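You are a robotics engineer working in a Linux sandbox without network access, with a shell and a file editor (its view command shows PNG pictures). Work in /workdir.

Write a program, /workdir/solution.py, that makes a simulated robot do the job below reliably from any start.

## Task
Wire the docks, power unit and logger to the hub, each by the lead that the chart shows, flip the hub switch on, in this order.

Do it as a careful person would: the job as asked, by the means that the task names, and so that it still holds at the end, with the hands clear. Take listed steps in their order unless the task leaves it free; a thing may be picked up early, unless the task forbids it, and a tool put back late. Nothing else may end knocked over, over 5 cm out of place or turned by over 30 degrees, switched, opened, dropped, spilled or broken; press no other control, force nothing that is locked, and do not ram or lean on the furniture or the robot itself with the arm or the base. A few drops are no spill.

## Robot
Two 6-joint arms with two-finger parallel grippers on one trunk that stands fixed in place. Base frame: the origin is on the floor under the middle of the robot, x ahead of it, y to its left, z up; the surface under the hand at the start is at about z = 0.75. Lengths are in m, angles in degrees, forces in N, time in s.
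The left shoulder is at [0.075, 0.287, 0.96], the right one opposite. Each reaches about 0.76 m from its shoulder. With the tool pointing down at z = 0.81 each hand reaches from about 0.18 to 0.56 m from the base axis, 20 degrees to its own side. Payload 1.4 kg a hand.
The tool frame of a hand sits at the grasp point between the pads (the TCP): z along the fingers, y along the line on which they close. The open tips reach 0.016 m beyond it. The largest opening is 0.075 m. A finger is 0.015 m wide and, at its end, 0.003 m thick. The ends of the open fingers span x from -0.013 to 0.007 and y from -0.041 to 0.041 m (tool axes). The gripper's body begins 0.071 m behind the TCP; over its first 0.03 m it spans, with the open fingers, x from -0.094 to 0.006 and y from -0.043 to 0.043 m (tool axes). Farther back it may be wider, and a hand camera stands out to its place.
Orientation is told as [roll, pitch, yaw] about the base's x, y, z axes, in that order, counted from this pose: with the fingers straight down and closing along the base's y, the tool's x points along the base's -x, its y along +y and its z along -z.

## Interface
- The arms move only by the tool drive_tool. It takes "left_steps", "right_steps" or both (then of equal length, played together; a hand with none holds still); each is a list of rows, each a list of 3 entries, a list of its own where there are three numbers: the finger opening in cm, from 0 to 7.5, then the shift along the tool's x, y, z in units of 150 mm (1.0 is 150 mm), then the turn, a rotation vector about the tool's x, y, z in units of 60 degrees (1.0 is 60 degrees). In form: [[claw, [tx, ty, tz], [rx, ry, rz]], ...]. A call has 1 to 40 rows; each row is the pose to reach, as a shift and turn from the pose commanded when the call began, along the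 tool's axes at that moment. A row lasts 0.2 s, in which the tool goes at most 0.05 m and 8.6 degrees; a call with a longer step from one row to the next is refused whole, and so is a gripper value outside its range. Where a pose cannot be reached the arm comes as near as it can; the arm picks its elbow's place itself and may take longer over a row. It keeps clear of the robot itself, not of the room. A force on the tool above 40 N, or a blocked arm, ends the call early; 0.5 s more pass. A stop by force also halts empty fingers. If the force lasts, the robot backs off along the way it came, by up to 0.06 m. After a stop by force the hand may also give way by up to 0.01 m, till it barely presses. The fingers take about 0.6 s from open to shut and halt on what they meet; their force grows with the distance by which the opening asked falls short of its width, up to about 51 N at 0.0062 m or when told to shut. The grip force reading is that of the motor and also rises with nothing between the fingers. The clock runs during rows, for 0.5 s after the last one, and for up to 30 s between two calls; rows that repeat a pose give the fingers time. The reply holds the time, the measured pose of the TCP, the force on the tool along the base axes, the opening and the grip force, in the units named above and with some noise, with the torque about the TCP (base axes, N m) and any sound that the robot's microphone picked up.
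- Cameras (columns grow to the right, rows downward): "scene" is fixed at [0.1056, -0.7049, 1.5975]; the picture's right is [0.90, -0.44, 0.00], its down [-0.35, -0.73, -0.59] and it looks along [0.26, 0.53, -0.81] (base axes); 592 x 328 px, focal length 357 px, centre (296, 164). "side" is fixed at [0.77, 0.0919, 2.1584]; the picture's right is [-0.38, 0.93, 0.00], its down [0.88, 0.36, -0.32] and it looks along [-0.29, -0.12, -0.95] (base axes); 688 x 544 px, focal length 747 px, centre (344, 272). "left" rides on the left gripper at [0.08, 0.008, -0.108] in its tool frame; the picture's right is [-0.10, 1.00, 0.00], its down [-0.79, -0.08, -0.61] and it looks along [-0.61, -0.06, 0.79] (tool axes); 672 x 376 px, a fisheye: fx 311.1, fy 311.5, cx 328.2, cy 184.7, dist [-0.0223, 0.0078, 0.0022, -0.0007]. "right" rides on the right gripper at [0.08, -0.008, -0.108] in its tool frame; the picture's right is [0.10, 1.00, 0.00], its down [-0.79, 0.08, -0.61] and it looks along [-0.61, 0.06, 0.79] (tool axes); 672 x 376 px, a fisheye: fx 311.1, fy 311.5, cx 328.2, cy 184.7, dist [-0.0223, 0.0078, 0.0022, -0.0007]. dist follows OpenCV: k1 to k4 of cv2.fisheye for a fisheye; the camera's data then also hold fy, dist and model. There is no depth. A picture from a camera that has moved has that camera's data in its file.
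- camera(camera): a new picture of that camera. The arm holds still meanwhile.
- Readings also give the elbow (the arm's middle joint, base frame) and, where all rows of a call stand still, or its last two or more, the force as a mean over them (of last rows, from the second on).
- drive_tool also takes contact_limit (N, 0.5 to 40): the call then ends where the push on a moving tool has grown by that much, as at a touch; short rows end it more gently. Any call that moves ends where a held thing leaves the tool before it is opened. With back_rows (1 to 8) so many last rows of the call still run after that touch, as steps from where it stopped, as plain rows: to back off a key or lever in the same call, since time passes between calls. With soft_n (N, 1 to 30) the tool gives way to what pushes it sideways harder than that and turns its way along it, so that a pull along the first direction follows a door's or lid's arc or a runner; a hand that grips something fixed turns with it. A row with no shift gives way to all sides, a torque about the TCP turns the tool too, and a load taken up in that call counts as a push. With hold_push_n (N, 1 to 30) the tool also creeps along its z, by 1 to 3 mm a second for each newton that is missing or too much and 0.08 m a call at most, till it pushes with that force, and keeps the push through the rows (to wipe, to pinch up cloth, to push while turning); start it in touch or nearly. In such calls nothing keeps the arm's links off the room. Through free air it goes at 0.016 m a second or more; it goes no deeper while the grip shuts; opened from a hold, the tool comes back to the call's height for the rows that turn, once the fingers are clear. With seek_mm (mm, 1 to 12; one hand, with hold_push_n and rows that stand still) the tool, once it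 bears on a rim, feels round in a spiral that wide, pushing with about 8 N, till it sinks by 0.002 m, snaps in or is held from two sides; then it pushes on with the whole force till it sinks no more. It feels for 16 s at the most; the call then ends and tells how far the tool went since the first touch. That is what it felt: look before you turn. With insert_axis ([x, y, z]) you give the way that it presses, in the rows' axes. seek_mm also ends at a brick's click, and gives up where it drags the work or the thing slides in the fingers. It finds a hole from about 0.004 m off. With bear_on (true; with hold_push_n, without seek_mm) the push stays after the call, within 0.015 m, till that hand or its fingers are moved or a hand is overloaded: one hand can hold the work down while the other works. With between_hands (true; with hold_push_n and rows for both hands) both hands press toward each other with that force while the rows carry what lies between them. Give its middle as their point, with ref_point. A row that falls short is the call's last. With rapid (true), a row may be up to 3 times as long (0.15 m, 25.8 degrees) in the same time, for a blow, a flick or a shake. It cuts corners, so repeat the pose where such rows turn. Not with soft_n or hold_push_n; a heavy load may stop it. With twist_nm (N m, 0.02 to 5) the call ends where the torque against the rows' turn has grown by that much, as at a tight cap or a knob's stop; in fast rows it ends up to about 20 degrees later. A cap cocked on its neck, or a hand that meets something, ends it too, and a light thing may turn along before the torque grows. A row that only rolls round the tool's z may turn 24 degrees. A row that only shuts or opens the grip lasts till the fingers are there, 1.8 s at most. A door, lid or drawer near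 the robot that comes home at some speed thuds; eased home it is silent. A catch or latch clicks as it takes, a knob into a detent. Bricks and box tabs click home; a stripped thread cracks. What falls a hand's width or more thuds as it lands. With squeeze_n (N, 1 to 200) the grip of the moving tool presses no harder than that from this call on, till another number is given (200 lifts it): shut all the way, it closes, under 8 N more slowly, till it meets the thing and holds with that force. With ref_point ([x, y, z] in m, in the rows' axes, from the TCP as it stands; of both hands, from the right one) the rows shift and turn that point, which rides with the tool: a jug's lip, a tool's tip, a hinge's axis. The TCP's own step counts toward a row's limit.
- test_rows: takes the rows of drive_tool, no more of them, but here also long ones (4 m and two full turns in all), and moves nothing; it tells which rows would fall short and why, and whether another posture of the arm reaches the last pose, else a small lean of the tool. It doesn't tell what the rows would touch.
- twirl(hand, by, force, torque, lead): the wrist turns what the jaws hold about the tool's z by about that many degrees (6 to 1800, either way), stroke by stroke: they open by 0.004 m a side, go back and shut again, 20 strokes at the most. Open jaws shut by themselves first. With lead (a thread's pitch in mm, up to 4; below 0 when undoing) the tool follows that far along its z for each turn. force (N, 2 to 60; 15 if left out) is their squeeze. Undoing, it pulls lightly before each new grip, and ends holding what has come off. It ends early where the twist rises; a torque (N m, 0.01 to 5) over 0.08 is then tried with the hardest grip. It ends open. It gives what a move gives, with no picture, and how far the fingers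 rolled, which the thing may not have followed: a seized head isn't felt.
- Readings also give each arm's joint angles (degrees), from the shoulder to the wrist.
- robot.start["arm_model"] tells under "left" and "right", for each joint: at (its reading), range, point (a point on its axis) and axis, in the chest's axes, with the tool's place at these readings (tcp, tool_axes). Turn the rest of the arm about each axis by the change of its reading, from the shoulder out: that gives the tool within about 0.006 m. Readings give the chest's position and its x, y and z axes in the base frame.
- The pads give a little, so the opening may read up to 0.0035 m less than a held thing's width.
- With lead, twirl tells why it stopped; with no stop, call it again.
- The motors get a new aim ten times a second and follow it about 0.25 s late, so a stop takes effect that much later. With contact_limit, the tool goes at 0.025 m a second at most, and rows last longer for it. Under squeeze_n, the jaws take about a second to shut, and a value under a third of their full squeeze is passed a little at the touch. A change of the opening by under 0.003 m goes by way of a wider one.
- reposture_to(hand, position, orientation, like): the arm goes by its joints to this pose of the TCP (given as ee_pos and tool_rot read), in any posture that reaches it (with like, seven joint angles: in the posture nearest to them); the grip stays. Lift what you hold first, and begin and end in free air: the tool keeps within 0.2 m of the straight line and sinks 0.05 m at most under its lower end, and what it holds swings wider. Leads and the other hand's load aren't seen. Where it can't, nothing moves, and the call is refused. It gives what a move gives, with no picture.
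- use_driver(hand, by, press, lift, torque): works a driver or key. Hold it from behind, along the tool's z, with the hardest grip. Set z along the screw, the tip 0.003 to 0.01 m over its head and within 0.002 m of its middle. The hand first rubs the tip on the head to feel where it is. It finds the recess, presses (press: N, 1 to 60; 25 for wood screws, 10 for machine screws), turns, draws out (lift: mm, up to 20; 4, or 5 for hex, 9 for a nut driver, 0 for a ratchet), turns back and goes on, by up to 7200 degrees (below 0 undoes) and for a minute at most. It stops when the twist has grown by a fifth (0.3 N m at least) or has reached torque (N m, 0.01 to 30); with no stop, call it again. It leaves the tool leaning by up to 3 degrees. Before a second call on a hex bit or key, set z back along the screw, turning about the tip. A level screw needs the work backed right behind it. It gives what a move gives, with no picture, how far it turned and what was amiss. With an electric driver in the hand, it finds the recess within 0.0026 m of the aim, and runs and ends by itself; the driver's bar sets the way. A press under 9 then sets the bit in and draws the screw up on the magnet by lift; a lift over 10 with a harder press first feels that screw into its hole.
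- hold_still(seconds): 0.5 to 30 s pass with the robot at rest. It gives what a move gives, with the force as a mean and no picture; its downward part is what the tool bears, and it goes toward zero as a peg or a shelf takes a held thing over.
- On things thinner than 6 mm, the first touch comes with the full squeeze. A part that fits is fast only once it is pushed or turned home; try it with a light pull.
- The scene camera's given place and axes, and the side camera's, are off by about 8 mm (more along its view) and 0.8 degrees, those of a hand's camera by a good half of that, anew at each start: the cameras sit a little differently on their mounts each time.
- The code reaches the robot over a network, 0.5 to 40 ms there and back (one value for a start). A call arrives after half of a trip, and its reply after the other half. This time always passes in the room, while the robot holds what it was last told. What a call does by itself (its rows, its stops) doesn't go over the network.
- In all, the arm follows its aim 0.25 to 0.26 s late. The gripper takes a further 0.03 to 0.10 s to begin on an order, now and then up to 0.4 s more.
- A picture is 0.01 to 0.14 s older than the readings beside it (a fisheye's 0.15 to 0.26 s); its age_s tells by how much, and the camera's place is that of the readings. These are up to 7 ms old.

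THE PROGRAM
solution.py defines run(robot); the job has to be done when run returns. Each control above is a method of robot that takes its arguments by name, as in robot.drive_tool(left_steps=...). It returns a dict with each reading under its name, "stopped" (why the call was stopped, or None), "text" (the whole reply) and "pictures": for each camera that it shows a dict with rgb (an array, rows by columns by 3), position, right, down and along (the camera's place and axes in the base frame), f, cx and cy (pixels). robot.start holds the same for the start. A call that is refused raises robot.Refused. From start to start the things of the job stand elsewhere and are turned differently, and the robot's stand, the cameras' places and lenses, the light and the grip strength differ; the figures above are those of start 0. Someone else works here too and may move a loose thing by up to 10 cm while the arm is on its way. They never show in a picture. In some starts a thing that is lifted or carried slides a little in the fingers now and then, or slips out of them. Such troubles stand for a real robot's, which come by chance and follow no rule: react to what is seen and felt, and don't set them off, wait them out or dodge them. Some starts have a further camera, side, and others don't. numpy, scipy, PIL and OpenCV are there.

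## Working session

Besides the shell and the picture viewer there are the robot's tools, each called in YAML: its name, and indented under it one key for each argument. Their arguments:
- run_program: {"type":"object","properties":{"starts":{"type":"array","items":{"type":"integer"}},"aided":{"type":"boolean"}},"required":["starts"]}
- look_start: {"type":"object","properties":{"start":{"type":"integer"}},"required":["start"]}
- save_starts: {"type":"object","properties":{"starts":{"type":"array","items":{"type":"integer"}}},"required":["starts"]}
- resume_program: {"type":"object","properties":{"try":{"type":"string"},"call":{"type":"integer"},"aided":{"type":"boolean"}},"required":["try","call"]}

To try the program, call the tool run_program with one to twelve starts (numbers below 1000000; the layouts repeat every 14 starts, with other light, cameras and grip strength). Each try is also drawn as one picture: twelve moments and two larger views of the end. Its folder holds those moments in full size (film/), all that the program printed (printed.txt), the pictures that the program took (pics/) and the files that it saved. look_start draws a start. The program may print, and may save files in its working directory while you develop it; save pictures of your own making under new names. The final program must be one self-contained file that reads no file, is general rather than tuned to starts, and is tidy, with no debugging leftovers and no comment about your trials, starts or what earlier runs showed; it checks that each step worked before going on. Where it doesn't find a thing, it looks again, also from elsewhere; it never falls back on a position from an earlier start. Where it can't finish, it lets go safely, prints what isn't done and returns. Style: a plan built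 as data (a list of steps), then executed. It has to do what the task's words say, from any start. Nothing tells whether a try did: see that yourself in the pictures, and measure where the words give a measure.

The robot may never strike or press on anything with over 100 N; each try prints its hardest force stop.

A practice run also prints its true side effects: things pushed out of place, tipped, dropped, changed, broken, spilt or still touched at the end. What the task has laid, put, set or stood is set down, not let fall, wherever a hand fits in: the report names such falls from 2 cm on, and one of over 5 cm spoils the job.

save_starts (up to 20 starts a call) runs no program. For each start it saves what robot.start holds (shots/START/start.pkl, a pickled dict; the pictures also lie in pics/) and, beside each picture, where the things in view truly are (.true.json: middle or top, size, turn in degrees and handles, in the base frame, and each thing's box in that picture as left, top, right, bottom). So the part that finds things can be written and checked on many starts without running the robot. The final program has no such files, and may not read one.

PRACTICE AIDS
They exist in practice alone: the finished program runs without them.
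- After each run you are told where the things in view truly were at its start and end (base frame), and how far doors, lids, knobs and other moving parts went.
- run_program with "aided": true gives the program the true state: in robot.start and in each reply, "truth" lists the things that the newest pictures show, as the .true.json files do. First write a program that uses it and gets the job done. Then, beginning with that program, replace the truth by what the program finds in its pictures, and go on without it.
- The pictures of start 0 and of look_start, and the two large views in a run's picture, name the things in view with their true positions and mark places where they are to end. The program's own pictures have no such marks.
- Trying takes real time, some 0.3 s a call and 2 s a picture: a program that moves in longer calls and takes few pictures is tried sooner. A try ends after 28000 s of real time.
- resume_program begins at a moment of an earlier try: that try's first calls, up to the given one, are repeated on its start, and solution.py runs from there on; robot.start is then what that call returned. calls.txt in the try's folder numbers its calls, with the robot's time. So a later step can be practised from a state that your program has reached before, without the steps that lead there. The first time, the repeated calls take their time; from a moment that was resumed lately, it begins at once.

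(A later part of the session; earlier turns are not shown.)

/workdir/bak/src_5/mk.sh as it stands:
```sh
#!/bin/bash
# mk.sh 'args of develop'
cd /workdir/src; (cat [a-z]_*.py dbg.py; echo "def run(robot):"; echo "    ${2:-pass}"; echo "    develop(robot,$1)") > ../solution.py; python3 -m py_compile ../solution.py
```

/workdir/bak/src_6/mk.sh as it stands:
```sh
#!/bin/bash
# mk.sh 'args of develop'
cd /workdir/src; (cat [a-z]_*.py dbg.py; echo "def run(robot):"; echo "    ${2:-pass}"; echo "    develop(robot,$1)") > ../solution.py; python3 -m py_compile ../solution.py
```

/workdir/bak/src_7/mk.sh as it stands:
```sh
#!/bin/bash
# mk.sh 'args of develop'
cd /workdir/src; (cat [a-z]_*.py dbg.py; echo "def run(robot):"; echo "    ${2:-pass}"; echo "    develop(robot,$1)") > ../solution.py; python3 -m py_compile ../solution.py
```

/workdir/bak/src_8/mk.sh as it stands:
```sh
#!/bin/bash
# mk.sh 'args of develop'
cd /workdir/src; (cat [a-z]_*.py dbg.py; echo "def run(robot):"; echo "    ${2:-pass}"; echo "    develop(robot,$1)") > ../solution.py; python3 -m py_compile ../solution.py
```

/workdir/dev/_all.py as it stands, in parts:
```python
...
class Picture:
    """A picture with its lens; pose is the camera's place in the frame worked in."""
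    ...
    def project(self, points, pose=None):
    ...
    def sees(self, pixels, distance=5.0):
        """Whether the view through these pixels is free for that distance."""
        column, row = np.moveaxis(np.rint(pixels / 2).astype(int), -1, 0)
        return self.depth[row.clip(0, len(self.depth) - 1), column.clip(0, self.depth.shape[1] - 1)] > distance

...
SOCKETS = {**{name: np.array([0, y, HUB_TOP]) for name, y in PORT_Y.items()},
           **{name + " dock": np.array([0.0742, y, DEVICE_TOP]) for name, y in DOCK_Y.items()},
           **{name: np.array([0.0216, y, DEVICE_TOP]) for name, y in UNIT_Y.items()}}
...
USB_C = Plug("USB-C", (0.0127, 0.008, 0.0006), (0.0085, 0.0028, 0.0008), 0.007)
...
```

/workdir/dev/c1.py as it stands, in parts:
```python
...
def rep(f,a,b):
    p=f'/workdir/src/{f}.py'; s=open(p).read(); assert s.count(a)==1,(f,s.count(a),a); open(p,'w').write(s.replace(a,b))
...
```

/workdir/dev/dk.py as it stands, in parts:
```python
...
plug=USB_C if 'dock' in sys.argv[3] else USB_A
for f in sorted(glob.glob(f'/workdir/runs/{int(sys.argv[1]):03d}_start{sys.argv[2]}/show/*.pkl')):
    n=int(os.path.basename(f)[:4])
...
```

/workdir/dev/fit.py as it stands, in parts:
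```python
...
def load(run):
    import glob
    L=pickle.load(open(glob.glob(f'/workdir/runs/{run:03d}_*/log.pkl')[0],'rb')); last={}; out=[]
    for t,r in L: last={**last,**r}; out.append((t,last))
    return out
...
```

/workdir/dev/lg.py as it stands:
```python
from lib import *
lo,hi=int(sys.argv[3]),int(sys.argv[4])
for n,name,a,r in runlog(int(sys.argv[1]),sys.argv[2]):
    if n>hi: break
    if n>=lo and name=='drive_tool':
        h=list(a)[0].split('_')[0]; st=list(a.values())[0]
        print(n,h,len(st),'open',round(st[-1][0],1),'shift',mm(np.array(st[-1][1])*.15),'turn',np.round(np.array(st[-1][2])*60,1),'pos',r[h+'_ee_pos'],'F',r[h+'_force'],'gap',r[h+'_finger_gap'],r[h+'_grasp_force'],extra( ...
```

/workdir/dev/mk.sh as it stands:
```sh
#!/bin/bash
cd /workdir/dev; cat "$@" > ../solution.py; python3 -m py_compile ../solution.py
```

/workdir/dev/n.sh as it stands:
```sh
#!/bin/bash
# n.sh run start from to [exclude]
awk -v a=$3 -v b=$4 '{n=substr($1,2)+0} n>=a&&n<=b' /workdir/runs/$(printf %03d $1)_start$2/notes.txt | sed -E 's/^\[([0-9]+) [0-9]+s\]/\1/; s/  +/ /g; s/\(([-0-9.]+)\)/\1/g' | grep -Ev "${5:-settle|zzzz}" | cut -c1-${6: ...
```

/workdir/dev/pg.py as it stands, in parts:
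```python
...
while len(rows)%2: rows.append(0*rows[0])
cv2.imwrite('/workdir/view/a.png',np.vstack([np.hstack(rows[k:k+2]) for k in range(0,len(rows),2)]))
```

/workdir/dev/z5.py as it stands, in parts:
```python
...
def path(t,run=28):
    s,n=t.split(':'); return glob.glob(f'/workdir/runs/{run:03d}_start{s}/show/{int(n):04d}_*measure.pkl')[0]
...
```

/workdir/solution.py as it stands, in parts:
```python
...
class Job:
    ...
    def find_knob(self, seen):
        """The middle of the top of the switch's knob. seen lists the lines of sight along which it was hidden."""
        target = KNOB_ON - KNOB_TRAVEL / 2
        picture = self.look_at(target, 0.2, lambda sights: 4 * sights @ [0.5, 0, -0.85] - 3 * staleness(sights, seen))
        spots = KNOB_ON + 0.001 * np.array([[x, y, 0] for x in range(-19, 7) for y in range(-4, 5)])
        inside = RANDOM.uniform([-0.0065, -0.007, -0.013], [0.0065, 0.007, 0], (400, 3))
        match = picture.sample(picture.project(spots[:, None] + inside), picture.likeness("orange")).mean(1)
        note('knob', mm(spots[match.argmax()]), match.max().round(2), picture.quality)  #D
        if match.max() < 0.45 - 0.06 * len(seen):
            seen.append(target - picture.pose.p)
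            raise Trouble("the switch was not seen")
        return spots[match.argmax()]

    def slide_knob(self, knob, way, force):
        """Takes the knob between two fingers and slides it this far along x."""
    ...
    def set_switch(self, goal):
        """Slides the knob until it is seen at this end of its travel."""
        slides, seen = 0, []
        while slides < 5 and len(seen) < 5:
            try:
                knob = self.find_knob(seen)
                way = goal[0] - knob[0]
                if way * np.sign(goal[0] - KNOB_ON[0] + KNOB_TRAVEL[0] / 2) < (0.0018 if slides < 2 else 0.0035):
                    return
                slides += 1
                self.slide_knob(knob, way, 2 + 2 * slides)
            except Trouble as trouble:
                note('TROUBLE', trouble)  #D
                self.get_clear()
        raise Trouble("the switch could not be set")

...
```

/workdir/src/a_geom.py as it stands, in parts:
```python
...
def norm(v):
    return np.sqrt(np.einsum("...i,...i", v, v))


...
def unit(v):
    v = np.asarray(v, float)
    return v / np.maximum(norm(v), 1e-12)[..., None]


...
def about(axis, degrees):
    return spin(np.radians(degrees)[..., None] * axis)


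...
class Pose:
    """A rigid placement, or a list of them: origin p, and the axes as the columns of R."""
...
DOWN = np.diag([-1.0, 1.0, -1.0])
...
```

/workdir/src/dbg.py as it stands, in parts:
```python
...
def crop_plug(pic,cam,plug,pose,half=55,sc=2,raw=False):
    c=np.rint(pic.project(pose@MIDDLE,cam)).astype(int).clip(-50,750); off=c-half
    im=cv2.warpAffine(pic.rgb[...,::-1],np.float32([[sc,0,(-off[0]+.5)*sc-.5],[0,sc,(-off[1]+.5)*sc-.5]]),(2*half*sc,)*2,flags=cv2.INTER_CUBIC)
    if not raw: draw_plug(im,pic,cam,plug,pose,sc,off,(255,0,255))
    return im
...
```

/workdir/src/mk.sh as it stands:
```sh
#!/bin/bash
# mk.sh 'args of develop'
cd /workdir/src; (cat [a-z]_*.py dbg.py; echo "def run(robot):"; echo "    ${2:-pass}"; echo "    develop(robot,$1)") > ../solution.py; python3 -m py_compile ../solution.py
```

```bash
cd /workdir/dev; cat > c12.py <<'EOF'
from c1 import *
rep(G,'        while slides < 5 and len(seen) < 5:\n','        for _ in range(10):\n')
rep(G,'self.slide_knob(knob, way, 2 + 2 * slides)','self.slide_knob(knob, way, min(2 + 2 * slides, 12))')
rep(G,'if match.max() < 0.45 - 0.06 * len(seen):','if match.max() < max(0.45 - 0.06 * len(seen), 0.2):')
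EOF
python3 c12.py; cd ..; src/mk.sh ''; cd dev; python3 names.py ../solution.py; free -m
```

```text
unused ['DEVICE_TOP', 'run']
unused methods ['calibrate', 'switch_on', 'wire']
unused attrs ['mouth']
unknown attrs []
               total        used        free      shared  buff/cache   available
Mem:            3984         418        3021          13         816        3566
Swap:              0           0           0
```

run_program:
  starts: [30,31,32,33,34,41,50]

```text
start 30: the program ran to its end; ended at 1301 s after 1183 calls; force stops 0; side effects: none; picture: runs/038_start30/film.png
truly, at the start (base frame, m): red lead middle [0.317, 0.222, 0.752]; red plug middle [0.365, 0.065, 0.754], turned -163.0 degrees; red plug middle [0.27, 0.378, 0.754], turned 14.0 degrees; yellow lead middle [0.251, -0.175, 0.752]; yellow plug middle [0.265, -0.011, 0.754], turned -5.0 degrees; yellow plug middle [0.238, -0.339, 0.754], turned 175.0 degrees; green lead middle [0.306, 0.115, 0.753]; green plug middle [0.312, -0.05, 0.754], turned -178.0 degrees; green plug middle [0.31, 0.279, 0.755], turned -3.0 degrees; blue lead middle [0.33, -0.307, 0.752]; blue plug middle [0.336, -0.142, 0.754], turned -2.0 degrees; blue plug middle [0.323, -0.471, 0.754], turned 178.0 degrees; black lead middle [0.428, 0.124, 0.753]; black plug middle [0.405, -0.039, 0.755], turned 172.0 degrees; black plug middle [0.452, 0.288, 0.755], turned -8.0 degrees; white lead middle [0.417, -0.269, 0.753]
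truly, at the end (base frame, m): red lead middle [0.525, 0.065, 0.875]; red plug middle [0.488, 0.011, 0.791], turned 179.0 degrees; red plug middle [0.562, 0.11, 0.793], turned 179.0 degrees; yellow lead middle [0.544, 0.039, 0.833]; yellow plug middle [0.488, -0.023, 0.791], turned 1.0 degrees; yellow plug middle [0.563, 0.009, 0.792], turned 0.0 degrees; green lead middle [0.518, -0.071, 0.879]; green plug middle [0.488, -0.057, 0.791], turned 179.0 degrees; green plug middle [0.563, -0.09, 0.792], turned -2.0 degrees; blue lead middle [0.546, -0.123, 0.865]; blue plug middle [0.488, -0.091, 0.791], turned -180.0 degrees; blue plug middle [0.563, -0.19, 0.792], turned 177.0 degrees; black lead middle [0.497, 0.14, 0.866]; black plug middle [0.488, 0.045, 0.791], turned 165.0 degrees; black plug middle [0.51, 0.235, 0.791], turned 30.0 degrees; white lead middle [0.514, -0.205, 0.856]
seated 12 calls 1183 time 1593 cpu 168 MB 428

start 31: the program ran to its end; ended at 1404 s after 1297 calls; force stops 0; side effects: none; picture: runs/038_start31/film.png
truly, at the start (base frame, m): red lead middle [0.354, 0.172, 0.752]; red plug middle [0.367, 0.008, 0.754], turned -175.0 degrees; red plug middle [0.34, 0.335, 0.754], turned 5.0 degrees; yellow lead middle [0.245, -0.224, 0.752]; yellow plug middle [0.236, -0.059, 0.754], turned 3.0 degrees; yellow plug middle [0.255, -0.388, 0.754], turned -177.0 degrees; green lead middle [0.319, 0.243, 0.752]; green plug middle [0.339, 0.08, 0.754], turned -166.0 degrees; green plug middle [0.316, 0.406, 0.754], turned 0.0 degrees; blue lead middle [0.319, -0.28, 0.752]; blue plug middle [0.336, -0.116, 0.754], turned -6.0 degrees; blue plug middle [0.301, -0.443, 0.754], turned 174.0 degrees; black lead middle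 [0.288, 0.192, 0.753]; black plug middle [0.303, 0.027, 0.755], turned -174.0 degrees; black plug middle [0.274, 0.356, 0.755], turned 7.0 degrees; white lead middle [0.409, -0.264, 0.753]
truly, at the end (base frame, m): red lead middle [0.498, 0.071, 0.854]; red plug middle [0.488, 0.011, 0.791], turned 179.0 degrees; red plug middle [0.558, 0.11, 0.794], turned 178.0 degrees; yellow lead middle [0.555, -0.002, 0.819]; yellow plug middle [0.488, -0.023, 0.791], turned -1.0 degrees; yellow plug middle [0.564, 0.011, 0.793], turned 2.0 degrees; green lead middle [0.526, -0.125, 0.83]; green plug middle [0.488, -0.057, 0.791], turned -179.0 degrees; green plug middle [0.563, -0.09, 0.792], turned 179.0 degrees; blue lead middle [0.531, -0.128, 0.873]; blue plug middle [0.486, -0.091, 0.792], turned 0.0 degrees; blue plug middle [0.563, -0.19, 0.792], turned -3.0 degrees; black lead middle [0.492, 0.138, 0.865]; black plug middle [0.488, 0.045, 0.791], turned 165.0 degrees; black plug middle [0.51, 0.235, 0.791], turned 31.0 degrees; white lead middle [0.491, -0.215, 0.865]
seated 12 calls 1297 time 1731 cpu 185 MB 433

start 32: the program ran to its end; ended at 1304 s after 1184 calls; force stops 0; side effects: none; picture: runs/038_start32/film.png
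truly, at the start (base frame, m): red lead middle [0.416, 0.067, 0.754]; red plug middle [0.354, -0.085, 0.754], turned 160.0 degrees; red plug middle [0.467, 0.222, 0.754], turned -15.0 degrees; yellow lead middle [0.383, -0.378, 0.752]; yellow plug middle [0.382, -0.213, 0.754], turned 1.0 degrees; yellow plug middle [0.385, -0.542, 0.754], turned -179.0 degrees; green lead middle [0.29, 0.105, 0.752]; green plug middle [0.292, -0.06, 0.754], turned -180.0 degrees; green plug middle [0.29, 0.269, 0.754], turned 0.0 degrees; blue lead middle [0.291, -0.241, 0.752]; blue plug middle [0.251, -0.081, 0.754], turned 14.0 degrees; blue plug middle [0.329, -0.4, 0.754], turned -166.0 degrees; black lead middle [0.427, 0.167, 0.753]; black plug middle [0.441, 0.003, 0.755], turned -174.0 degrees; black plug middle [0.429, 0.332, 0.755], turned -4.0 degrees; white lead middle [0.445, -0.36, 0.753]
truly, at the end (base frame, m): red lead middle [0.553, -0.011, 0.866]; red plug middle [0.488, -0.039, 0.791], turned 0.0 degrees; red plug middle [0.563, 0.06, 0.792], turned -1.0 degrees; yellow lead middle [0.549, -0.045, 0.83]; yellow plug middle [0.489, -0.073, 0.792], turned 0.0 degrees; yellow plug middle [0.563, -0.04, 0.792], turned 0.0 degrees; green lead middle [0.539, -0.135, 0.823]; green plug middle [0.489, -0.107, 0.791], turned -179.0 degrees; green plug middle [0.562, -0.14, 0.792], turned 179.0 degrees; blue lead middle [0.511, -0.188, 0.874]; blue plug middle [0.487, -0.141, 0.791], turned -1.0 degrees; blue plug middle [0.563, -0.24, 0.792], turned -2.0 degrees; black lead middle [0.495, 0.088, 0.865]; black plug middle [0.488, -0.005, 0.791], turned 165.0 degrees; black plug middle [0.51, 0.185, 0.791], turned 30.0 degrees; white lead middle [0.507, -0.271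, 0.866]
seated 12 calls 1184 time 1572 cpu 155 MB 424

start 33: the program ran to its end; ended at 2038 s after 1889 calls; force stops 0; side effects: none; picture: runs/038_start33/film.png
truly, at the start (base frame, m): red lead middle [0.376, 0.118, 0.752]; red plug middle [0.377, -0.047, 0.754], turned -180.0 degrees; red plug middle [0.375, 0.282, 0.754], turned 0.0 degrees; yellow lead middle [0.269, -0.348, 0.757]; yellow plug middle [0.298, -0.185, 0.755], turned -9.0 degrees; yellow plug middle [0.246, -0.51, 0.754], turned 171.0 degrees; green lead middle [0.312, 0.112, 0.752]; green plug middle [0.32, -0.053, 0.754], turned -177.0 degrees; green plug middle [0.305, 0.276, 0.754], turned 3.0 degrees; blue lead middle [0.277, -0.234, 0.752]; blue plug middle [0.286, -0.07, 0.754], turned -3.0 degrees; blue plug middle [0.266, -0.398, 0.754], turned 177.0 degrees; black lead middle [0.402, 0.026, 0.753]; black plug middle [0.376, -0.137, 0.755], turned 171.0 degrees; black plug middle [0.429, 0.189, 0.755], turned -9.0 degrees; white lead middle [0.41, -0.383, 0.753]
truly, at the end (base frame, m): red lead middle [0.564, -0.063, 0.842]; red plug middle [0.488, -0.089, 0.791], turned 1.0 degrees; red plug middle [0.563, 0.01, 0.792], turned 1.0 degrees; yellow lead middle [0.539, -0.142, 0.826]; yellow plug middle [0.488, -0.123, 0.791], turned -1.0 degrees; yellow plug middle [0.564, -0.09, 0.793], turned -180.0 degrees; green lead middle [0.543, -0.154, 0.851]; green plug middle [0.488, -0.157, 0.791], turned 180.0 degrees; green plug middle [0.564, -0.19, 0.793], turned -1.0 degrees; blue lead middle [0.504, -0.227, 0.805]; blue plug middle [0.49, -0.192, 0.792], turned 0.0 degrees; blue plug middle [0.563, -0.29, 0.792], turned -180.0 degrees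; black lead middle [0.508, 0.049, 0.857]; black plug middle [0.488, -0.055, 0.791], turned 76.0 degrees; black plug middle [0.51, 0.135, 0.791], turned 16.0 degrees; white lead middle [0.53, -0.315, 0.809]
seated 12 calls 1889 time 2335 cpu 251 MB 420

start 34: the program ran to its end; ended at 1432 s after 1305 calls; force stops 1, the hardest at 40 N; side effects: none; picture: runs/038_start34/film.png
truly, at the start (base frame, m): red lead middle [0.312, 0.044, 0.752]; red plug middle [0.32, -0.119, 0.754], turned -173.0 degrees; red plug middle [0.309, 0.208, 0.754], turned 2.0 degrees; yellow lead middle [0.337, -0.246, 0.754]; yellow plug middle [0.396, -0.093, 0.754], turned -19.0 degrees; yellow plug middle [0.29, -0.402, 0.754], turned 168.0 degrees; green lead middle [0.339, 0.122, 0.752]; green plug middle [0.344, -0.042, 0.754], turned -172.0 degrees; green plug middle [0.352, 0.285, 0.754], turned -6.0 degrees; blue lead middle [0.321, -0.346, 0.752]; blue plug middle [0.305, -0.182, 0.754], turned 10.0 degrees; blue plug middle [0.314, -0.51, 0.754], turned 171.0 degrees; black lead middle [0.47, 0.065, 0.753]; black plug middle [0.469, -0.101, 0.755], turned 179.0 degrees; black plug middle [0.472, 0.23, 0.755], turned -1.0 degrees; white lead middle [0.467, -0.403, 0.753]
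truly, at the end (base frame, m): red lead middle [0.605, -0.055, 0.814]; red plug middle [0.537, -0.088, 0.792], turned 179.0 degrees; red plug middle [0.612, 0.011, 0.792], turned 179.0 degrees; yellow lead middle [0.592, -0.147, 0.844]; yellow plug middle [0.537, -0.122, 0.791], turned 0.0 degrees; yellow plug middle [0.613, -0.089, 0.792], turned 3.0 degrees; green lead middle [0.589, -0.124, 0.839]; green plug middle [0.537, -0.156, 0.791], turned 179.0 degrees; green plug middle [0.613, -0.189, 0.793], turned 177.0 degrees; blue lead middle [0.618, -0.221, 0.833]; blue plug middle [0.538, -0.191, 0.791], turned 178.0 degrees; blue plug middle [0.613, -0.289, 0.793], turned 177.0 degrees; black lead middle [0.56, 0.034, 0.863]; black plug middle [0.537, -0.054, 0.791], turned 76.0 degrees; black plug middle [0.559, 0.135, 0.791], turned 16.0 degrees; white lead middle [0.578, -0.311, 0.812]
seated 12 calls 1305 time 1799 cpu 180 MB 446

start 41: the program ran to its end; ended at 1266 s after 1173 calls; force stops 0; side effects: none; picture: runs/038_start41/film.png
truly, at the start (base frame, m): red lead middle [0.363, 0.121, 0.752]; red plug middle [0.356, -0.043, 0.754], turned 178.0 degrees; red plug middle [0.368, 0.286, 0.754], turned -2.0 degrees; yellow lead middle [0.273, -0.262, 0.752]; yellow plug middle [0.283, -0.098, 0.754], turned -3.0 degrees; yellow plug middle [0.264, -0.426, 0.754], turned 177.0 degrees; green lead middle [0.294, 0.147, 0.754]; green plug middle [0.265, -0.015, 0.755], turned 175.0 degrees; green plug middle [0.333, 0.305, 0.754], turned -11.0 degrees; blue lead middle [0.358, -0.288, 0.752]; blue plug middle [0.359, -0.123, 0.754], turned -1.0 degrees; blue plug middle [0.356, -0.452, 0.754], turned 179.0 degrees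; black lead middle [0.281, 0.118, 0.753]; black plug middle [0.314, -0.043, 0.755], turned -167.0 degrees; black plug middle [0.271, 0.282, 0.755], turned -1.0 degrees; white lead middle [0.41, -0.345, 0.753]
truly, at the end (base frame, m): red lead middle [0.553, -0.015, 0.863]; red plug middle [0.488, -0.039, 0.791], turned -1.0 degrees; red plug middle [0.563, 0.06, 0.792], turned 2.0 degrees; yellow lead middle [0.54, -0.091, 0.852]; yellow plug middle [0.488, -0.073, 0.791], turned -1.0 degrees; yellow plug middle [0.564, -0.04, 0.793], turned 3.0 degrees; green lead middle [0.513, -0.117, 0.88]; green plug middle [0.486, -0.107, 0.792], turned -179.0 degrees; green plug middle [0.563, -0.14, 0.793], turned -178.0 degrees; blue lead middle [0.542, -0.175, 0.873]; blue plug middle [0.488, -0.141, 0.791], turned 179.0 degrees; blue plug middle [0.563, -0.24, 0.792], turned 179.0 degrees; black lead middle [0.492, 0.09, 0.858]; black plug middle [0.488, -0.005, 0.791], turned 77.0 degrees; black plug middle [0.51, 0.185, 0.791], turned -60.0 degrees; white lead middle [0.503, -0.272, 0.866]
seated 12 calls 1173 time 1489 cpu 167 MB 420

start 50: the program ran to its end; ended at 1683 s after 1525 calls; force stops 0; side effects: none; picture: runs/038_start50/film.png
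truly, at the start (base frame, m): red lead middle [0.29, 0.063, 0.752]; red plug middle [0.308, -0.1, 0.754], turned -173.0 degrees; red plug middle [0.271, 0.226, 0.754], turned 6.0 degrees; yellow lead middle [0.236, -0.393, 0.752]; yellow plug middle [0.272, -0.232, 0.754], turned -12.0 degrees; yellow plug middle [0.202, -0.553, 0.754], turned 168.0 degrees; green lead middle [0.333, 0.218, 0.752]; green plug middle [0.387, 0.063, 0.754], turned -161.0 degrees; green plug middle [0.281, 0.373, 0.754], turned 19.0 degrees; blue lead middle [0.209, -0.232, 0.753]; blue plug middle [0.177, -0.071, 0.754], turned 11.0 degrees; blue plug middle [0.241, -0.393, 0.755], turned -168.0 degrees; black lead middle [0.261, 0.131, 0.753]; black plug middle [0.282, -0.033, 0.755], turned -175.0 degrees; black plug middle [0.234, 0.294, 0.755], turned 10.0 degrees; white lead middle [0.325, -0.333, 0.753]
truly, at the end (base frame, m): red lead middle [0.407, 0.012, 0.812]; red plug middle [0.389, -0.039, 0.791], turned -180.0 degrees; red plug middle [0.463, 0.06, 0.792], turned 177.0 degrees; yellow lead middle [0.427, -0.064, 0.878]; yellow plug middle [0.388, -0.073, 0.791], turned 0.0 degrees; yellow plug middle [0.464, -0.04, 0.793], turned 177.0 degrees; green lead middle [0.423, -0.112, 0.877]; green plug middle [0.388, -0.107, 0.791], turned -180.0 degrees; green plug middle [0.463, -0.14, 0.792], turned 177.0 degrees; blue lead middle [0.428, -0.183, 0.879]; blue plug middle [0.388, -0.141, 0.793], turned 179.0 degrees; blue plug middle [0.463, -0.24, 0.792], turned 179.0 degrees; black lead middle [0.397, 0.096, 0.867]; black plug middle [0.388, -0.004, 0.792], turned 151.0 degrees; black plug middle [0.409, 0.185, 0.791], turned -90.0 degrees; white lead middle [0.411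, -0.273, 0.864]
seated 12 calls 1525 time 2016 cpu 227 MB 443
```

```bash
cd /workdir/dev; cp -r ../src ../bak/src_9; python3 sm.py 38 | cut -c1-200 | head -90; grep -c BUG ../runs/038_start*/notes.txt
```

```text
038_start30
   yellow 2@63 siGOHp!h
   green 3@221 siGOphhwh!h
   red 1@395 siGOHph!h
   blue 4@569 siGOph!h
   blue blue dock@635 siG[noroom 669]HHpwh!h
   black POWER@756 siGOHph!h
   white DATA@903 siGOHHpwpwh!h
   white DATA@1041 siG[gap 1069]siGHph!h
   switch@1148 kSk
038_start31
   yellow 2@63 sissiGOHph!h
   yellow yellow dock@155 siiGHHHph!h
   green 3@285 siGOHph!h
   red 1@447 siGOHph!h
   red red dock@536 siiisiiGHph!h
   blue 4@640 siGOHp!h
   black POWER@841 siGOHph!h
   black power unit@928 siG[turned 972]HHp!h
   white DATA@1054 siiGOHHpwh!h
   switch@1260 kSk
038_start32
   yellow 2@63 siGOHph!h
   green 3@231 siGOphhwh!h
   green green dock@305 siG[obstr 330]Hph!h
   red 1@393 siGOp!h
   red red dock@459 siG[gap 490]siGHph!h
   blue 4@576 siGOHph!h
   black POWER@781 siiGOp!h
   white DATA@935 siiiGOHp!h
   switch@1145 kSk
038_start33
   yellow 2@63 siGOHphhwh!h
   green 3@261 siGOphhwhhp!h
   red 1@461 siGOphwh!h
   blue 4@624 siGOHphwhp!h
   black POWER@839 siGOphhwh!h
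   black power unit@907 siG[gap 933]siG[gap 961]siG[gap 996]siisiiisiisiiiisiissiiN[notake 1104] STUCK 
   black power unit*@1105 UG<pop 1122>Op!h
   white DATA@1242 siG[gap 1268]siGOHH<pop 1352>p!h?????????????????UGUG
   green 3@1523 siiiisiiiiisssiis[lost 1606] STUCK 
   green 3*@1607 UG<pop 1622>Oph!h
   switch@1854 kSk
038_start34
   yellow 2@63 siGOHphhw!h
   green 3@239 sisiGOph!h
   red 1@415 siGOHp!h
   blue 4@585 siGO[turned 624][gap 646]ph!h
   black POWER@804 siGOph!h
   black power unit@872 siG[gap 905]si[FORCE 934]siGHph!h
   white DATA@1020 siGOHHpwph!h
   switch@1268 kSk
038_start41
   yellow 2@63 siGOHph!h
   green 3@217 siGOHp!h
   red 1@384 siGOph!h
   red red dock@450 siiisiGHph!h
   blue 4@553 siGOp!h
   blue blue dock@613 siG[gap 635]siG[gap 681]HHph!h
   black POWER@769 siGOph!h
   black power unit@834 siG[gap 856]siGHp!h
   white DATA@942 siiGOHphwh!h
   switch@1142 kSk
038_start50
   yellow 2@63 siGOHph!h
   green 3@248 siiGOphhwhph!h
   green green dock@352 siG[gap 374]siG[gap 401]si[obstr 425]sssisiissis[lost 471] STUCK 
   green green dock*@472 UG<pop 485>Ophwhphwhph!h
   red 1@704 siGOHpw!h
   blue 4@870 siiN[notake 885]siiiN[notake 908] STUCK 
   blue 4*@909 siiGOHHph!h
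   blue 4@1016 siG[gap 1049]siGp!h
   black POWER@1109 siiGOHp!h
   white DATA@1281 siGOHph!h
   switch@1488 kSk
../runs/038_start30/notes.txt:0
../runs/038_start31/notes.txt:0
../runs/038_start32/notes.txt:0
../runs/038_start33/notes.txt:0
../runs/038_start34/notes.txt:0
../runs/038_start41/notes.txt:0
../runs/038_start50/notes.txt:0
```

```bash
cd /workdir/dev; grep -n "red dock" ../runs/038_start31/notes.txt | head; grep "heard" ../runs/038_start31/notes.txt | cut -c1-80 | tr '\n' ';'; echo;  grep "heard" ../runs/038_start50/notes.txt | cut -c1-80 | tr '\n' ';'; ls ../runs/038_start31/film ../runs/038_start31/glance | tr '\n' ' '
```

```text
323:[536 765s] ----- red USB-C red dock False
[146 225s]    robot: heard: snap;[276 401s]    robot: heard: snap;[357 513s]    robot: heard: snap;[438 633s]    robot: heard: snap;[527 758s]    robot: heard: snap;[631 893s]    robot: heard: snap | stopped in row 2 (right hand): the arm was bl;[718 1029s]    robot: heard: snap;[832 1183s]    robot: heard: snap;[919 1292s]    robot: heard: snap;[1045 1442s]    robot: heard: snap;[1160 1573s]    robot: heard: snap;[1251 1695s]    robot: heard: snap;
[139 223s]    robot: heard: snap;[239 359s]    robot: heard: snap;[343 482s]    robot: heard: snap;[485 627s]    robot: heard: pop;[576 802s]    robot: heard: snap;[695 950s]    robot: heard: snap;[780 1081s]    robot: heard: snap;[861 1198s]    robot: heard: snap;[1007 1397s]    robot: heard: snap;[1100 1533s]    robot: heard: snap;[1188 1657s]    robot: heard: snap;[1270 1750s]    robot: heard: snap;[1361 1862s]    robot: heard: snap;[1473 1983s]    robot: heard: snap;../runs/038_start31/film: 00_0s.png 01_100s.png 02_238s.png 03_387s.png 04_566s.png 05_758s.png 06_956s.png 07_1059s.png 08_1120s.png 09_1203s.png 10_1326s.png 11_1404s.png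  ../runs/038_start31/glance: 0096_hanging.png 0113_meet.png 0130_hover.png 0154_done.png 0201_meet.png 0226_meet.png 0249_meet.png 0264_hover.png 0284_done.png 0315_hanging.png 0330_meet.png 0345_hover.png 0365_done.png 0407_meet.png 0422_hover.png 0446_done.png 0477_hanging.png 0494_meet.png 0511_hover.png 0535_done.png 0602_meet.png 0619_hover.png 0639_done.png 0668_hanging.png 0687_meet.png 0706_hover.png 0726_done.png 0770_meet.png 0797_meet.png 0814_hover.png 0840_done.png 0873_hanging.png 0892_meet.png 0909_hover.png 0927_done.png 0963_hover.png 0970_hover.png 0973_trouble.png 0993_meet.png 1016_meet.png 1031_hover.png 1053_done.png 1085_hanging.png 1104_meet.png 1127_meet.png 1142_hover.png 1168_done.png 1218_meet.png 1233_hover.png 1259_done.png 1283_switch.png 
```

```bash
cd /workdir/dev; ./n.sh 38 31 600 650 'travel' 220; python3 - <<'EOF'
import pickle
from lib import *
# pictures in which the red dock socket is seen closely, after call 631
d='/workdir/runs/038_start31/'
out=[]
for f in sorted(glob.glob(d+'show/*.pkl')):
    n=int(os.path.basename(f)[:4])
    if n<620: continue
    views,name,pose,guess=pickle.load(open(f,'rb'))
    for data,cam,depth,behind,args in views:
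        pic=Picture(data); pic.pose=Pose(*cam); pic.depth=depth.astype(np.float32); t=SOCKETS['red dock']+0.015*Z
        px=pic.project(t); dist=norm(t-pic.pose.p); s=unit(t-pic.pose.p)
        if dist<0.33 and 30<px[0]<640 and 30<px[1]<346 and pic.sees(px,dist-0.05) and abs(s[1])>0.45 and s[2]>-0.8: out.append((n,pic))
print([n for n,_ in out])
seat=Pose(SOCKETS['red dock'],about(Z,0)@DOWN)
ims=[]
for n,pic in out[::max(1,len(out)//12)][:12]:
    pic.rgb=np.clip(255*(pic.rgb/255.)**0.7,0,255).astype(np.uint8)
    im=crop_plug(pic,pic.pose,USB_C,seat,half=45,sc=3); cv2.putText(im,str(n),(2,14),0,0.5,(0,255,255),1); ims.append(im)
while len(ims)%6: ims.append(0*ims[0])
cv2.imwrite('/workdir/view/a.png',np.vstack([np.hstack(ims[k:k+6]) for k in range(0,len(ims),6)]))
EOF
```

```text
601 right settle [-0.1 0.2 1.3] [-0.4 -0.2 -1.4] [-0.02 0.01 -0.08 0.12 -0.02 -0.14]
603 taken 6.8 [ 0.2 -0.2 -1. ]mm [-0.1 0.2 -0.2]deg
608 measure right 6.8 [-0.8 -0.1 1.6] [-0.7 3. -0.7] slant 61.0 [204, 194] [[0.57, 0.73], [0.63, 0.59]] [(0, 0.0), (0, 0.0)]
608 left way out 0 1 [9.9 0. ]
610 plan right 0 6.2 start 1.3 seat 5.0 twist 66 19 0 0
610 left way out 0 0 [0. 0.]
616 right settle [-0.4 0.3 0.5] [0. 0. 0. 0. 0. 0.]
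616 watch -5.0 twist 20 [ 0.14 -0.96 -0.24] 0.1
616 left way out 0 0 [0. 0.]
621 measure right 6.8 [ 0.9 0.2 -1.4] [-0.9 1.3 -0.7] slant 62.0 [98, 90, 84, 84, 34] [[-0.26, 0.72], [0.58, 0.57]] [(31, 0.58), (34, 0.76)]
621 aim [0.0002, 0.0002] (array([ 0. , -0.25]), 0.303083) (array([ 0.25, -0.5 ]), 0.16522509) refit [-2.6 -0.1 0.2] off [-4.1 0.9 12.4]
625 right settle [-0.2 0.4 1.4] [-0. -0.4 0.2] [-0.01 0.16 -0.12 0.07 0.04 -0.03]
627 press [-1.3 0.2 -4.7] False [-2.7, -2.5, 7.1]
629 home 10 [-1.8 0.4 -8.8] False [-2.7, -3.7, 10.1]
631 robot: heard: snap | stopped in row 2 (right hand): the arm was blocked; the commanded pose is now the measured one
631 home 14 [-0.2 -0. -6. ] True [-0.9, -1.1, -0.1]
636 right way out 0 6 [89.8 0. ]
640 ===== 4 wire blue
640 ----- blue USB-A 4 False
640 left way out 0 0 [0. 0.]
642 right way out 0 0 [0. 0.]
645 search blue [-160. 0. 0.] (67, 0.88) [(77, [-153.0, -79.0, 4.0]), (25, [-186.0, -396.0, 5.0]), (-1, [-155.0, -112.0, 4.0]), (-1, [-171.0, -165.0, 4.0])]
645 right way out 0 0 [0. 0.]
648 inspect USB-A [-153.1 -76.5 4.9] yaw -7.9 dip 0.8 roll -2.9 [229, 204] [[0.82, 0.62], [0.84, 0.61]] (92, 0.85)
648 plan right 1 9.0 start 0.7 seat 3.3 twist 0 53 1 1 ('right', (-90, 3, -1.0), (45, 0, -23.0), 0.0, 2.4, 0.6)
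648 right way out 0 0 [0. 0.]
[621, 708, 911, 938, 943, 965, 972, 982, 1022, 1033, 1235]
```

View /workdir/view/a.png

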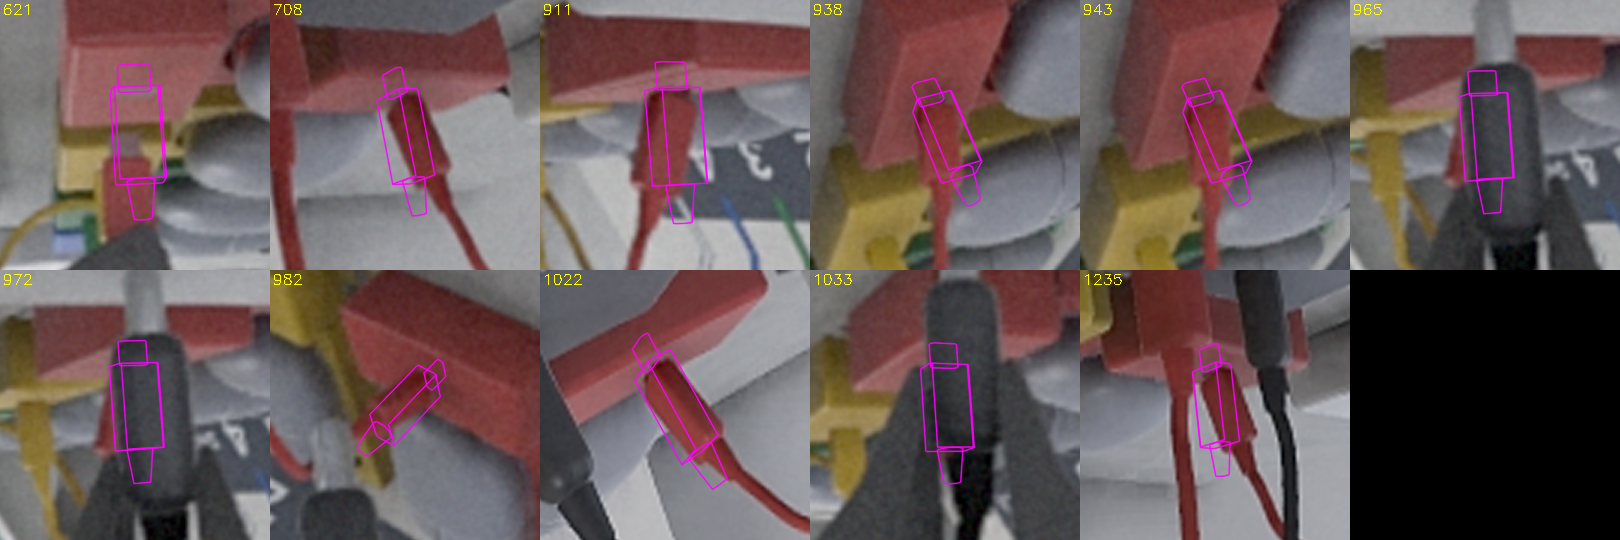

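```bash
cd /workdir; ls runs/038_start31/state_6*; src/mk.sh 'steps=[0],resume=("038_start31",640)' 'PLAN[:]=[("unplug","red dock")]'
```

```text
runs/038_start31/state_6_640.pkl
```

resume_program:
  try: "runs/038_start31"
  call: 640

```text
start 31: the program ran to its end; ended at 736 s after 27 calls; force stops 0; side effects: ww red lead b is still touched; ww red lead is still touched; picture: runs/039_start31/film.png
truly, at the start (base frame, m): red lead middle [0.354, 0.172, 0.752]; red plug middle [0.367, 0.008, 0.754], turned -175.0 degrees; red plug middle [0.34, 0.335, 0.754], turned 5.0 degrees; yellow lead middle [0.245, -0.224, 0.752]; yellow plug middle [0.236, -0.059, 0.754], turned 3.0 degrees; yellow plug middle [0.255, -0.388, 0.754], turned -177.0 degrees; green lead middle [0.319, 0.243, 0.752]; green plug middle [0.339, 0.08, 0.754], turned -166.0 degrees; green plug middle [0.316, 0.406, 0.754], turned 0.0 degrees; blue lead middle [0.319, -0.28, 0.752]; blue plug middle [0.336, -0.116, 0.754], turned -6.0 degrees; blue plug middle [0.301, -0.443, 0.754], turned 174.0 degrees; black lead middle [0.288, 0.192, 0.753]; black plug middle [0.303, 0.027, 0.755], turned -174.0 degrees; black plug middle [0.274, 0.356, 0.755], turned 7.0 degrees; white lead middle [0.409, -0.264, 0.753]
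truly, at the end (base frame, m): red lead middle [0.363, 0.043, 0.929]; red plug middle [0.374, 0.039, 0.772], turned 87.0 degrees; red plug middle [0.386, 0.021, 1.02], turned 84.0 degrees; yellow lead middle [0.555, -0.002, 0.819]; yellow plug middle [0.488, -0.023, 0.791], turned -1.0 degrees; yellow plug middle [0.564, 0.011, 0.793], turned 2.0 degrees; green lead middle [0.525, -0.121, 0.845]; green plug middle [0.488, -0.057, 0.791], turned -178.0 degrees; green plug middle [0.563, -0.09, 0.792], turned 178.0 degrees; blue lead middle [0.323, -0.28, 0.752]; blue plug middle [0.336, -0.116, 0.754], turned -6.0 degrees; blue plug middle [0.302, -0.442, 0.754], turned 167.0 degrees; black lead middle [0.287, 0.19, 0.753]; black plug middle [0.291, 0.025, 0.755], turned 179.0 degrees; black plug middle [0.274, 0.355, 0.755], turned 6.0 degrees; white lead middle [0.41, -0.259, 0.753]
seated 5 calls 667 time 596 cpu 6 MB 159
```

```bash
cd /workdir; src/mk.sh ''; cut -c1-200 runs/039_start31/notes.txt; cd dev; ./n.sh 38 34 905 945 'xxx' 230 | tail -22;  python3 lg.py 38 34 925 935 | cut -c1-230
```

```text
[640 563s] ===== 0 unplug red dock
[640 563s] unplug red dock left 3.8
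[640 563s] right way out 0 0 [0. 0.]
[640 563s] right travel [-190.1 -284.8  252.2] 44 2.1 [0. 0.] 0.0
[642 566s] left way out 0 0 [0. 0.]
[642 566s] left travel [ 33.6 150.   99.3] 46 3.4 [0.  1.4] 1.4
[650 575s] left settle [-2.1  1.6 -1.1] [-0.5  0.9 -0.4] [ 0.04  0.16 -0.4   0.02 -0.02 -0.06]
[654 579s] left settle [ 0.5 -0.3  1.1] [ 0.3 -0.5  0.9] [-0.    0.29 -0.42  0.12 -0.03  0.18]
[655 581s] gap in socket 6.8 51.5
[657 584s]    robot: heard: pop
[658 584s] lay out [ 0.  51.  61.8] [-140.    41.7    0. ] -1.7 [ 0.93  0.34 -0.1 ]
[658 584s] left travel [-108.6   58.2  330.3] 71 2.5 [0.3 0.3] 0.3
[660 590s]    robot: heard: pop
915 left way out 0 0 [0. 0.]
915 left travel [-149.2 267.6 189.6] 7 0.9 [0. 0.] 0.0
918 search black [-142.9 274.4 0. ] (101, 0.86) [(60, [-127.0, 271.0, 6.0]), (20, [-60.0, 247.0, 5.0]), (19, [-97.0, 260.0, 6.0]), (14, [-77.0, 256.0, 5.0])]
918 left way out 0 0 [0. 0.]
918 left travel [-110.3 291.1 82.6] 7 0.9 [0. 0.] 0.0
921 inspect barrel [-130.5 270.4 9.4] yaw 67.2 dip 9.7 roll 0.6 [185] [[0.95, 0.66], [0.91, 0.68]] (54, 0.82)
921 plan left 1 9.6 start 1.6 seat 3.4 twist 0 48 26 1 ('left', (123, 1, 1.0), (58, 0, -27.0), 0.2, 1.5, 1.0)
921 left way out 0 2 [33.6 0. ]
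923 left travel [-186.6 294. 60.6] 5 0.8 [0. 0.] 0.0
926 pregrasp [-130.3 270.3 10.4] yaw 68.6 dip 11.7 roll 0.8 [0.63 0.66] grip slant 123.0 [ 0. -0. 1.] 25.8 roll -0.0
930 left settle [-3.1 2.6 -1.3] [-0.6 0.8 -0.4] [ 0.47 0.36 0.28 -1.68 0.86 0.42]
932 left settle [-0.1 -0.3 -0.2] [ 0.47 0.36 0.28 -1.68 0.86 0.42]
934 robot: stopped in row 3 (left hand): the force on the tool passed its limit at 40 N (the readings are from after the stop); the commanded pose is now the measured one
934 TROUBLE stopped in row 3 (left hand): the force on the tool passed its limit at 40 N (the readings are from after the stop); the commanded pose is now the measured one
937 left way out 0 1 [1. 0.]
939 left travel [-178.2 256.2 185. ] 14 3.2 [2. 0.] 2.0
942 search black [-141.8 275.2 0. ] (91, 0.9) [(60, [-129.0, 270.0, 6.0]), (20, [-46.0, 238.0, 5.0]), (18, [-7.0, 208.0, 6.0]), (17, [14.0, 182.0, 5.0])]
942 left way out 0 0 [0. 0.]
942 left travel [-117.5 283.1 82.2] 8 0.6 [0. 0.] 0.0
945 inspect barrel [-131.1 270.7 10.3] yaw 68.1 dip 10.8 roll 0.4 [179] [[0.93, 0.64], [0.89, 0.64]] (82, 0.83)
945 plan right 1 9.3 start 3.0 seat 1.0 twist 0 28 27 3 ('right', (-70, 3, 3.0), (45, 0, -25.0), 0.2, 2.2, 0.8)
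945 left way out 0 2 [35.8 0. ]
925 left 15 open 2.6 shift [  2.7 -80.5  57.9] turn [-37.8 -18.6 -61.6] pos [0.3475, 0.1552, 0.8131] F [0.7, 0.2, -0.3] gap 0.0259 0.1 
928 left 11 open 2.6 shift [ 1.1  0.2 44.7] turn [-0.8 -2.  -1.1] pos [0.3741, 0.1423, 0.7802] F [0.0, 0.2, -0.7] gap 0.0259 0.0 
930 left 8 open 2.6 shift [-2.4 -1.   1.1] turn [-0.5 -1.1 -0.2] pos [0.3764, 0.1404, 0.7811] F [-1.6, 0.5, 2.0] gap 0.0259 0.0 
932 left 7 open 2.6 shift [ 0.4  0.1 10.9] turn [-0. -0.  0.] pos [0.3842, 0.1365, 0.7737] F [-0.5, 0.2, 0.0] gap 0.0259 0.0 
934 left 3 open 2.6 shift [12.5  0.7  4.5] turn [-0.1  2.3  0.2] pos [0.3859, 0.1359, 0.7704] F [-0.4, -0.1, -0.4] gap 0.0259 0.0 stopped in row 3 (left hand): the force on the tool passed i
```

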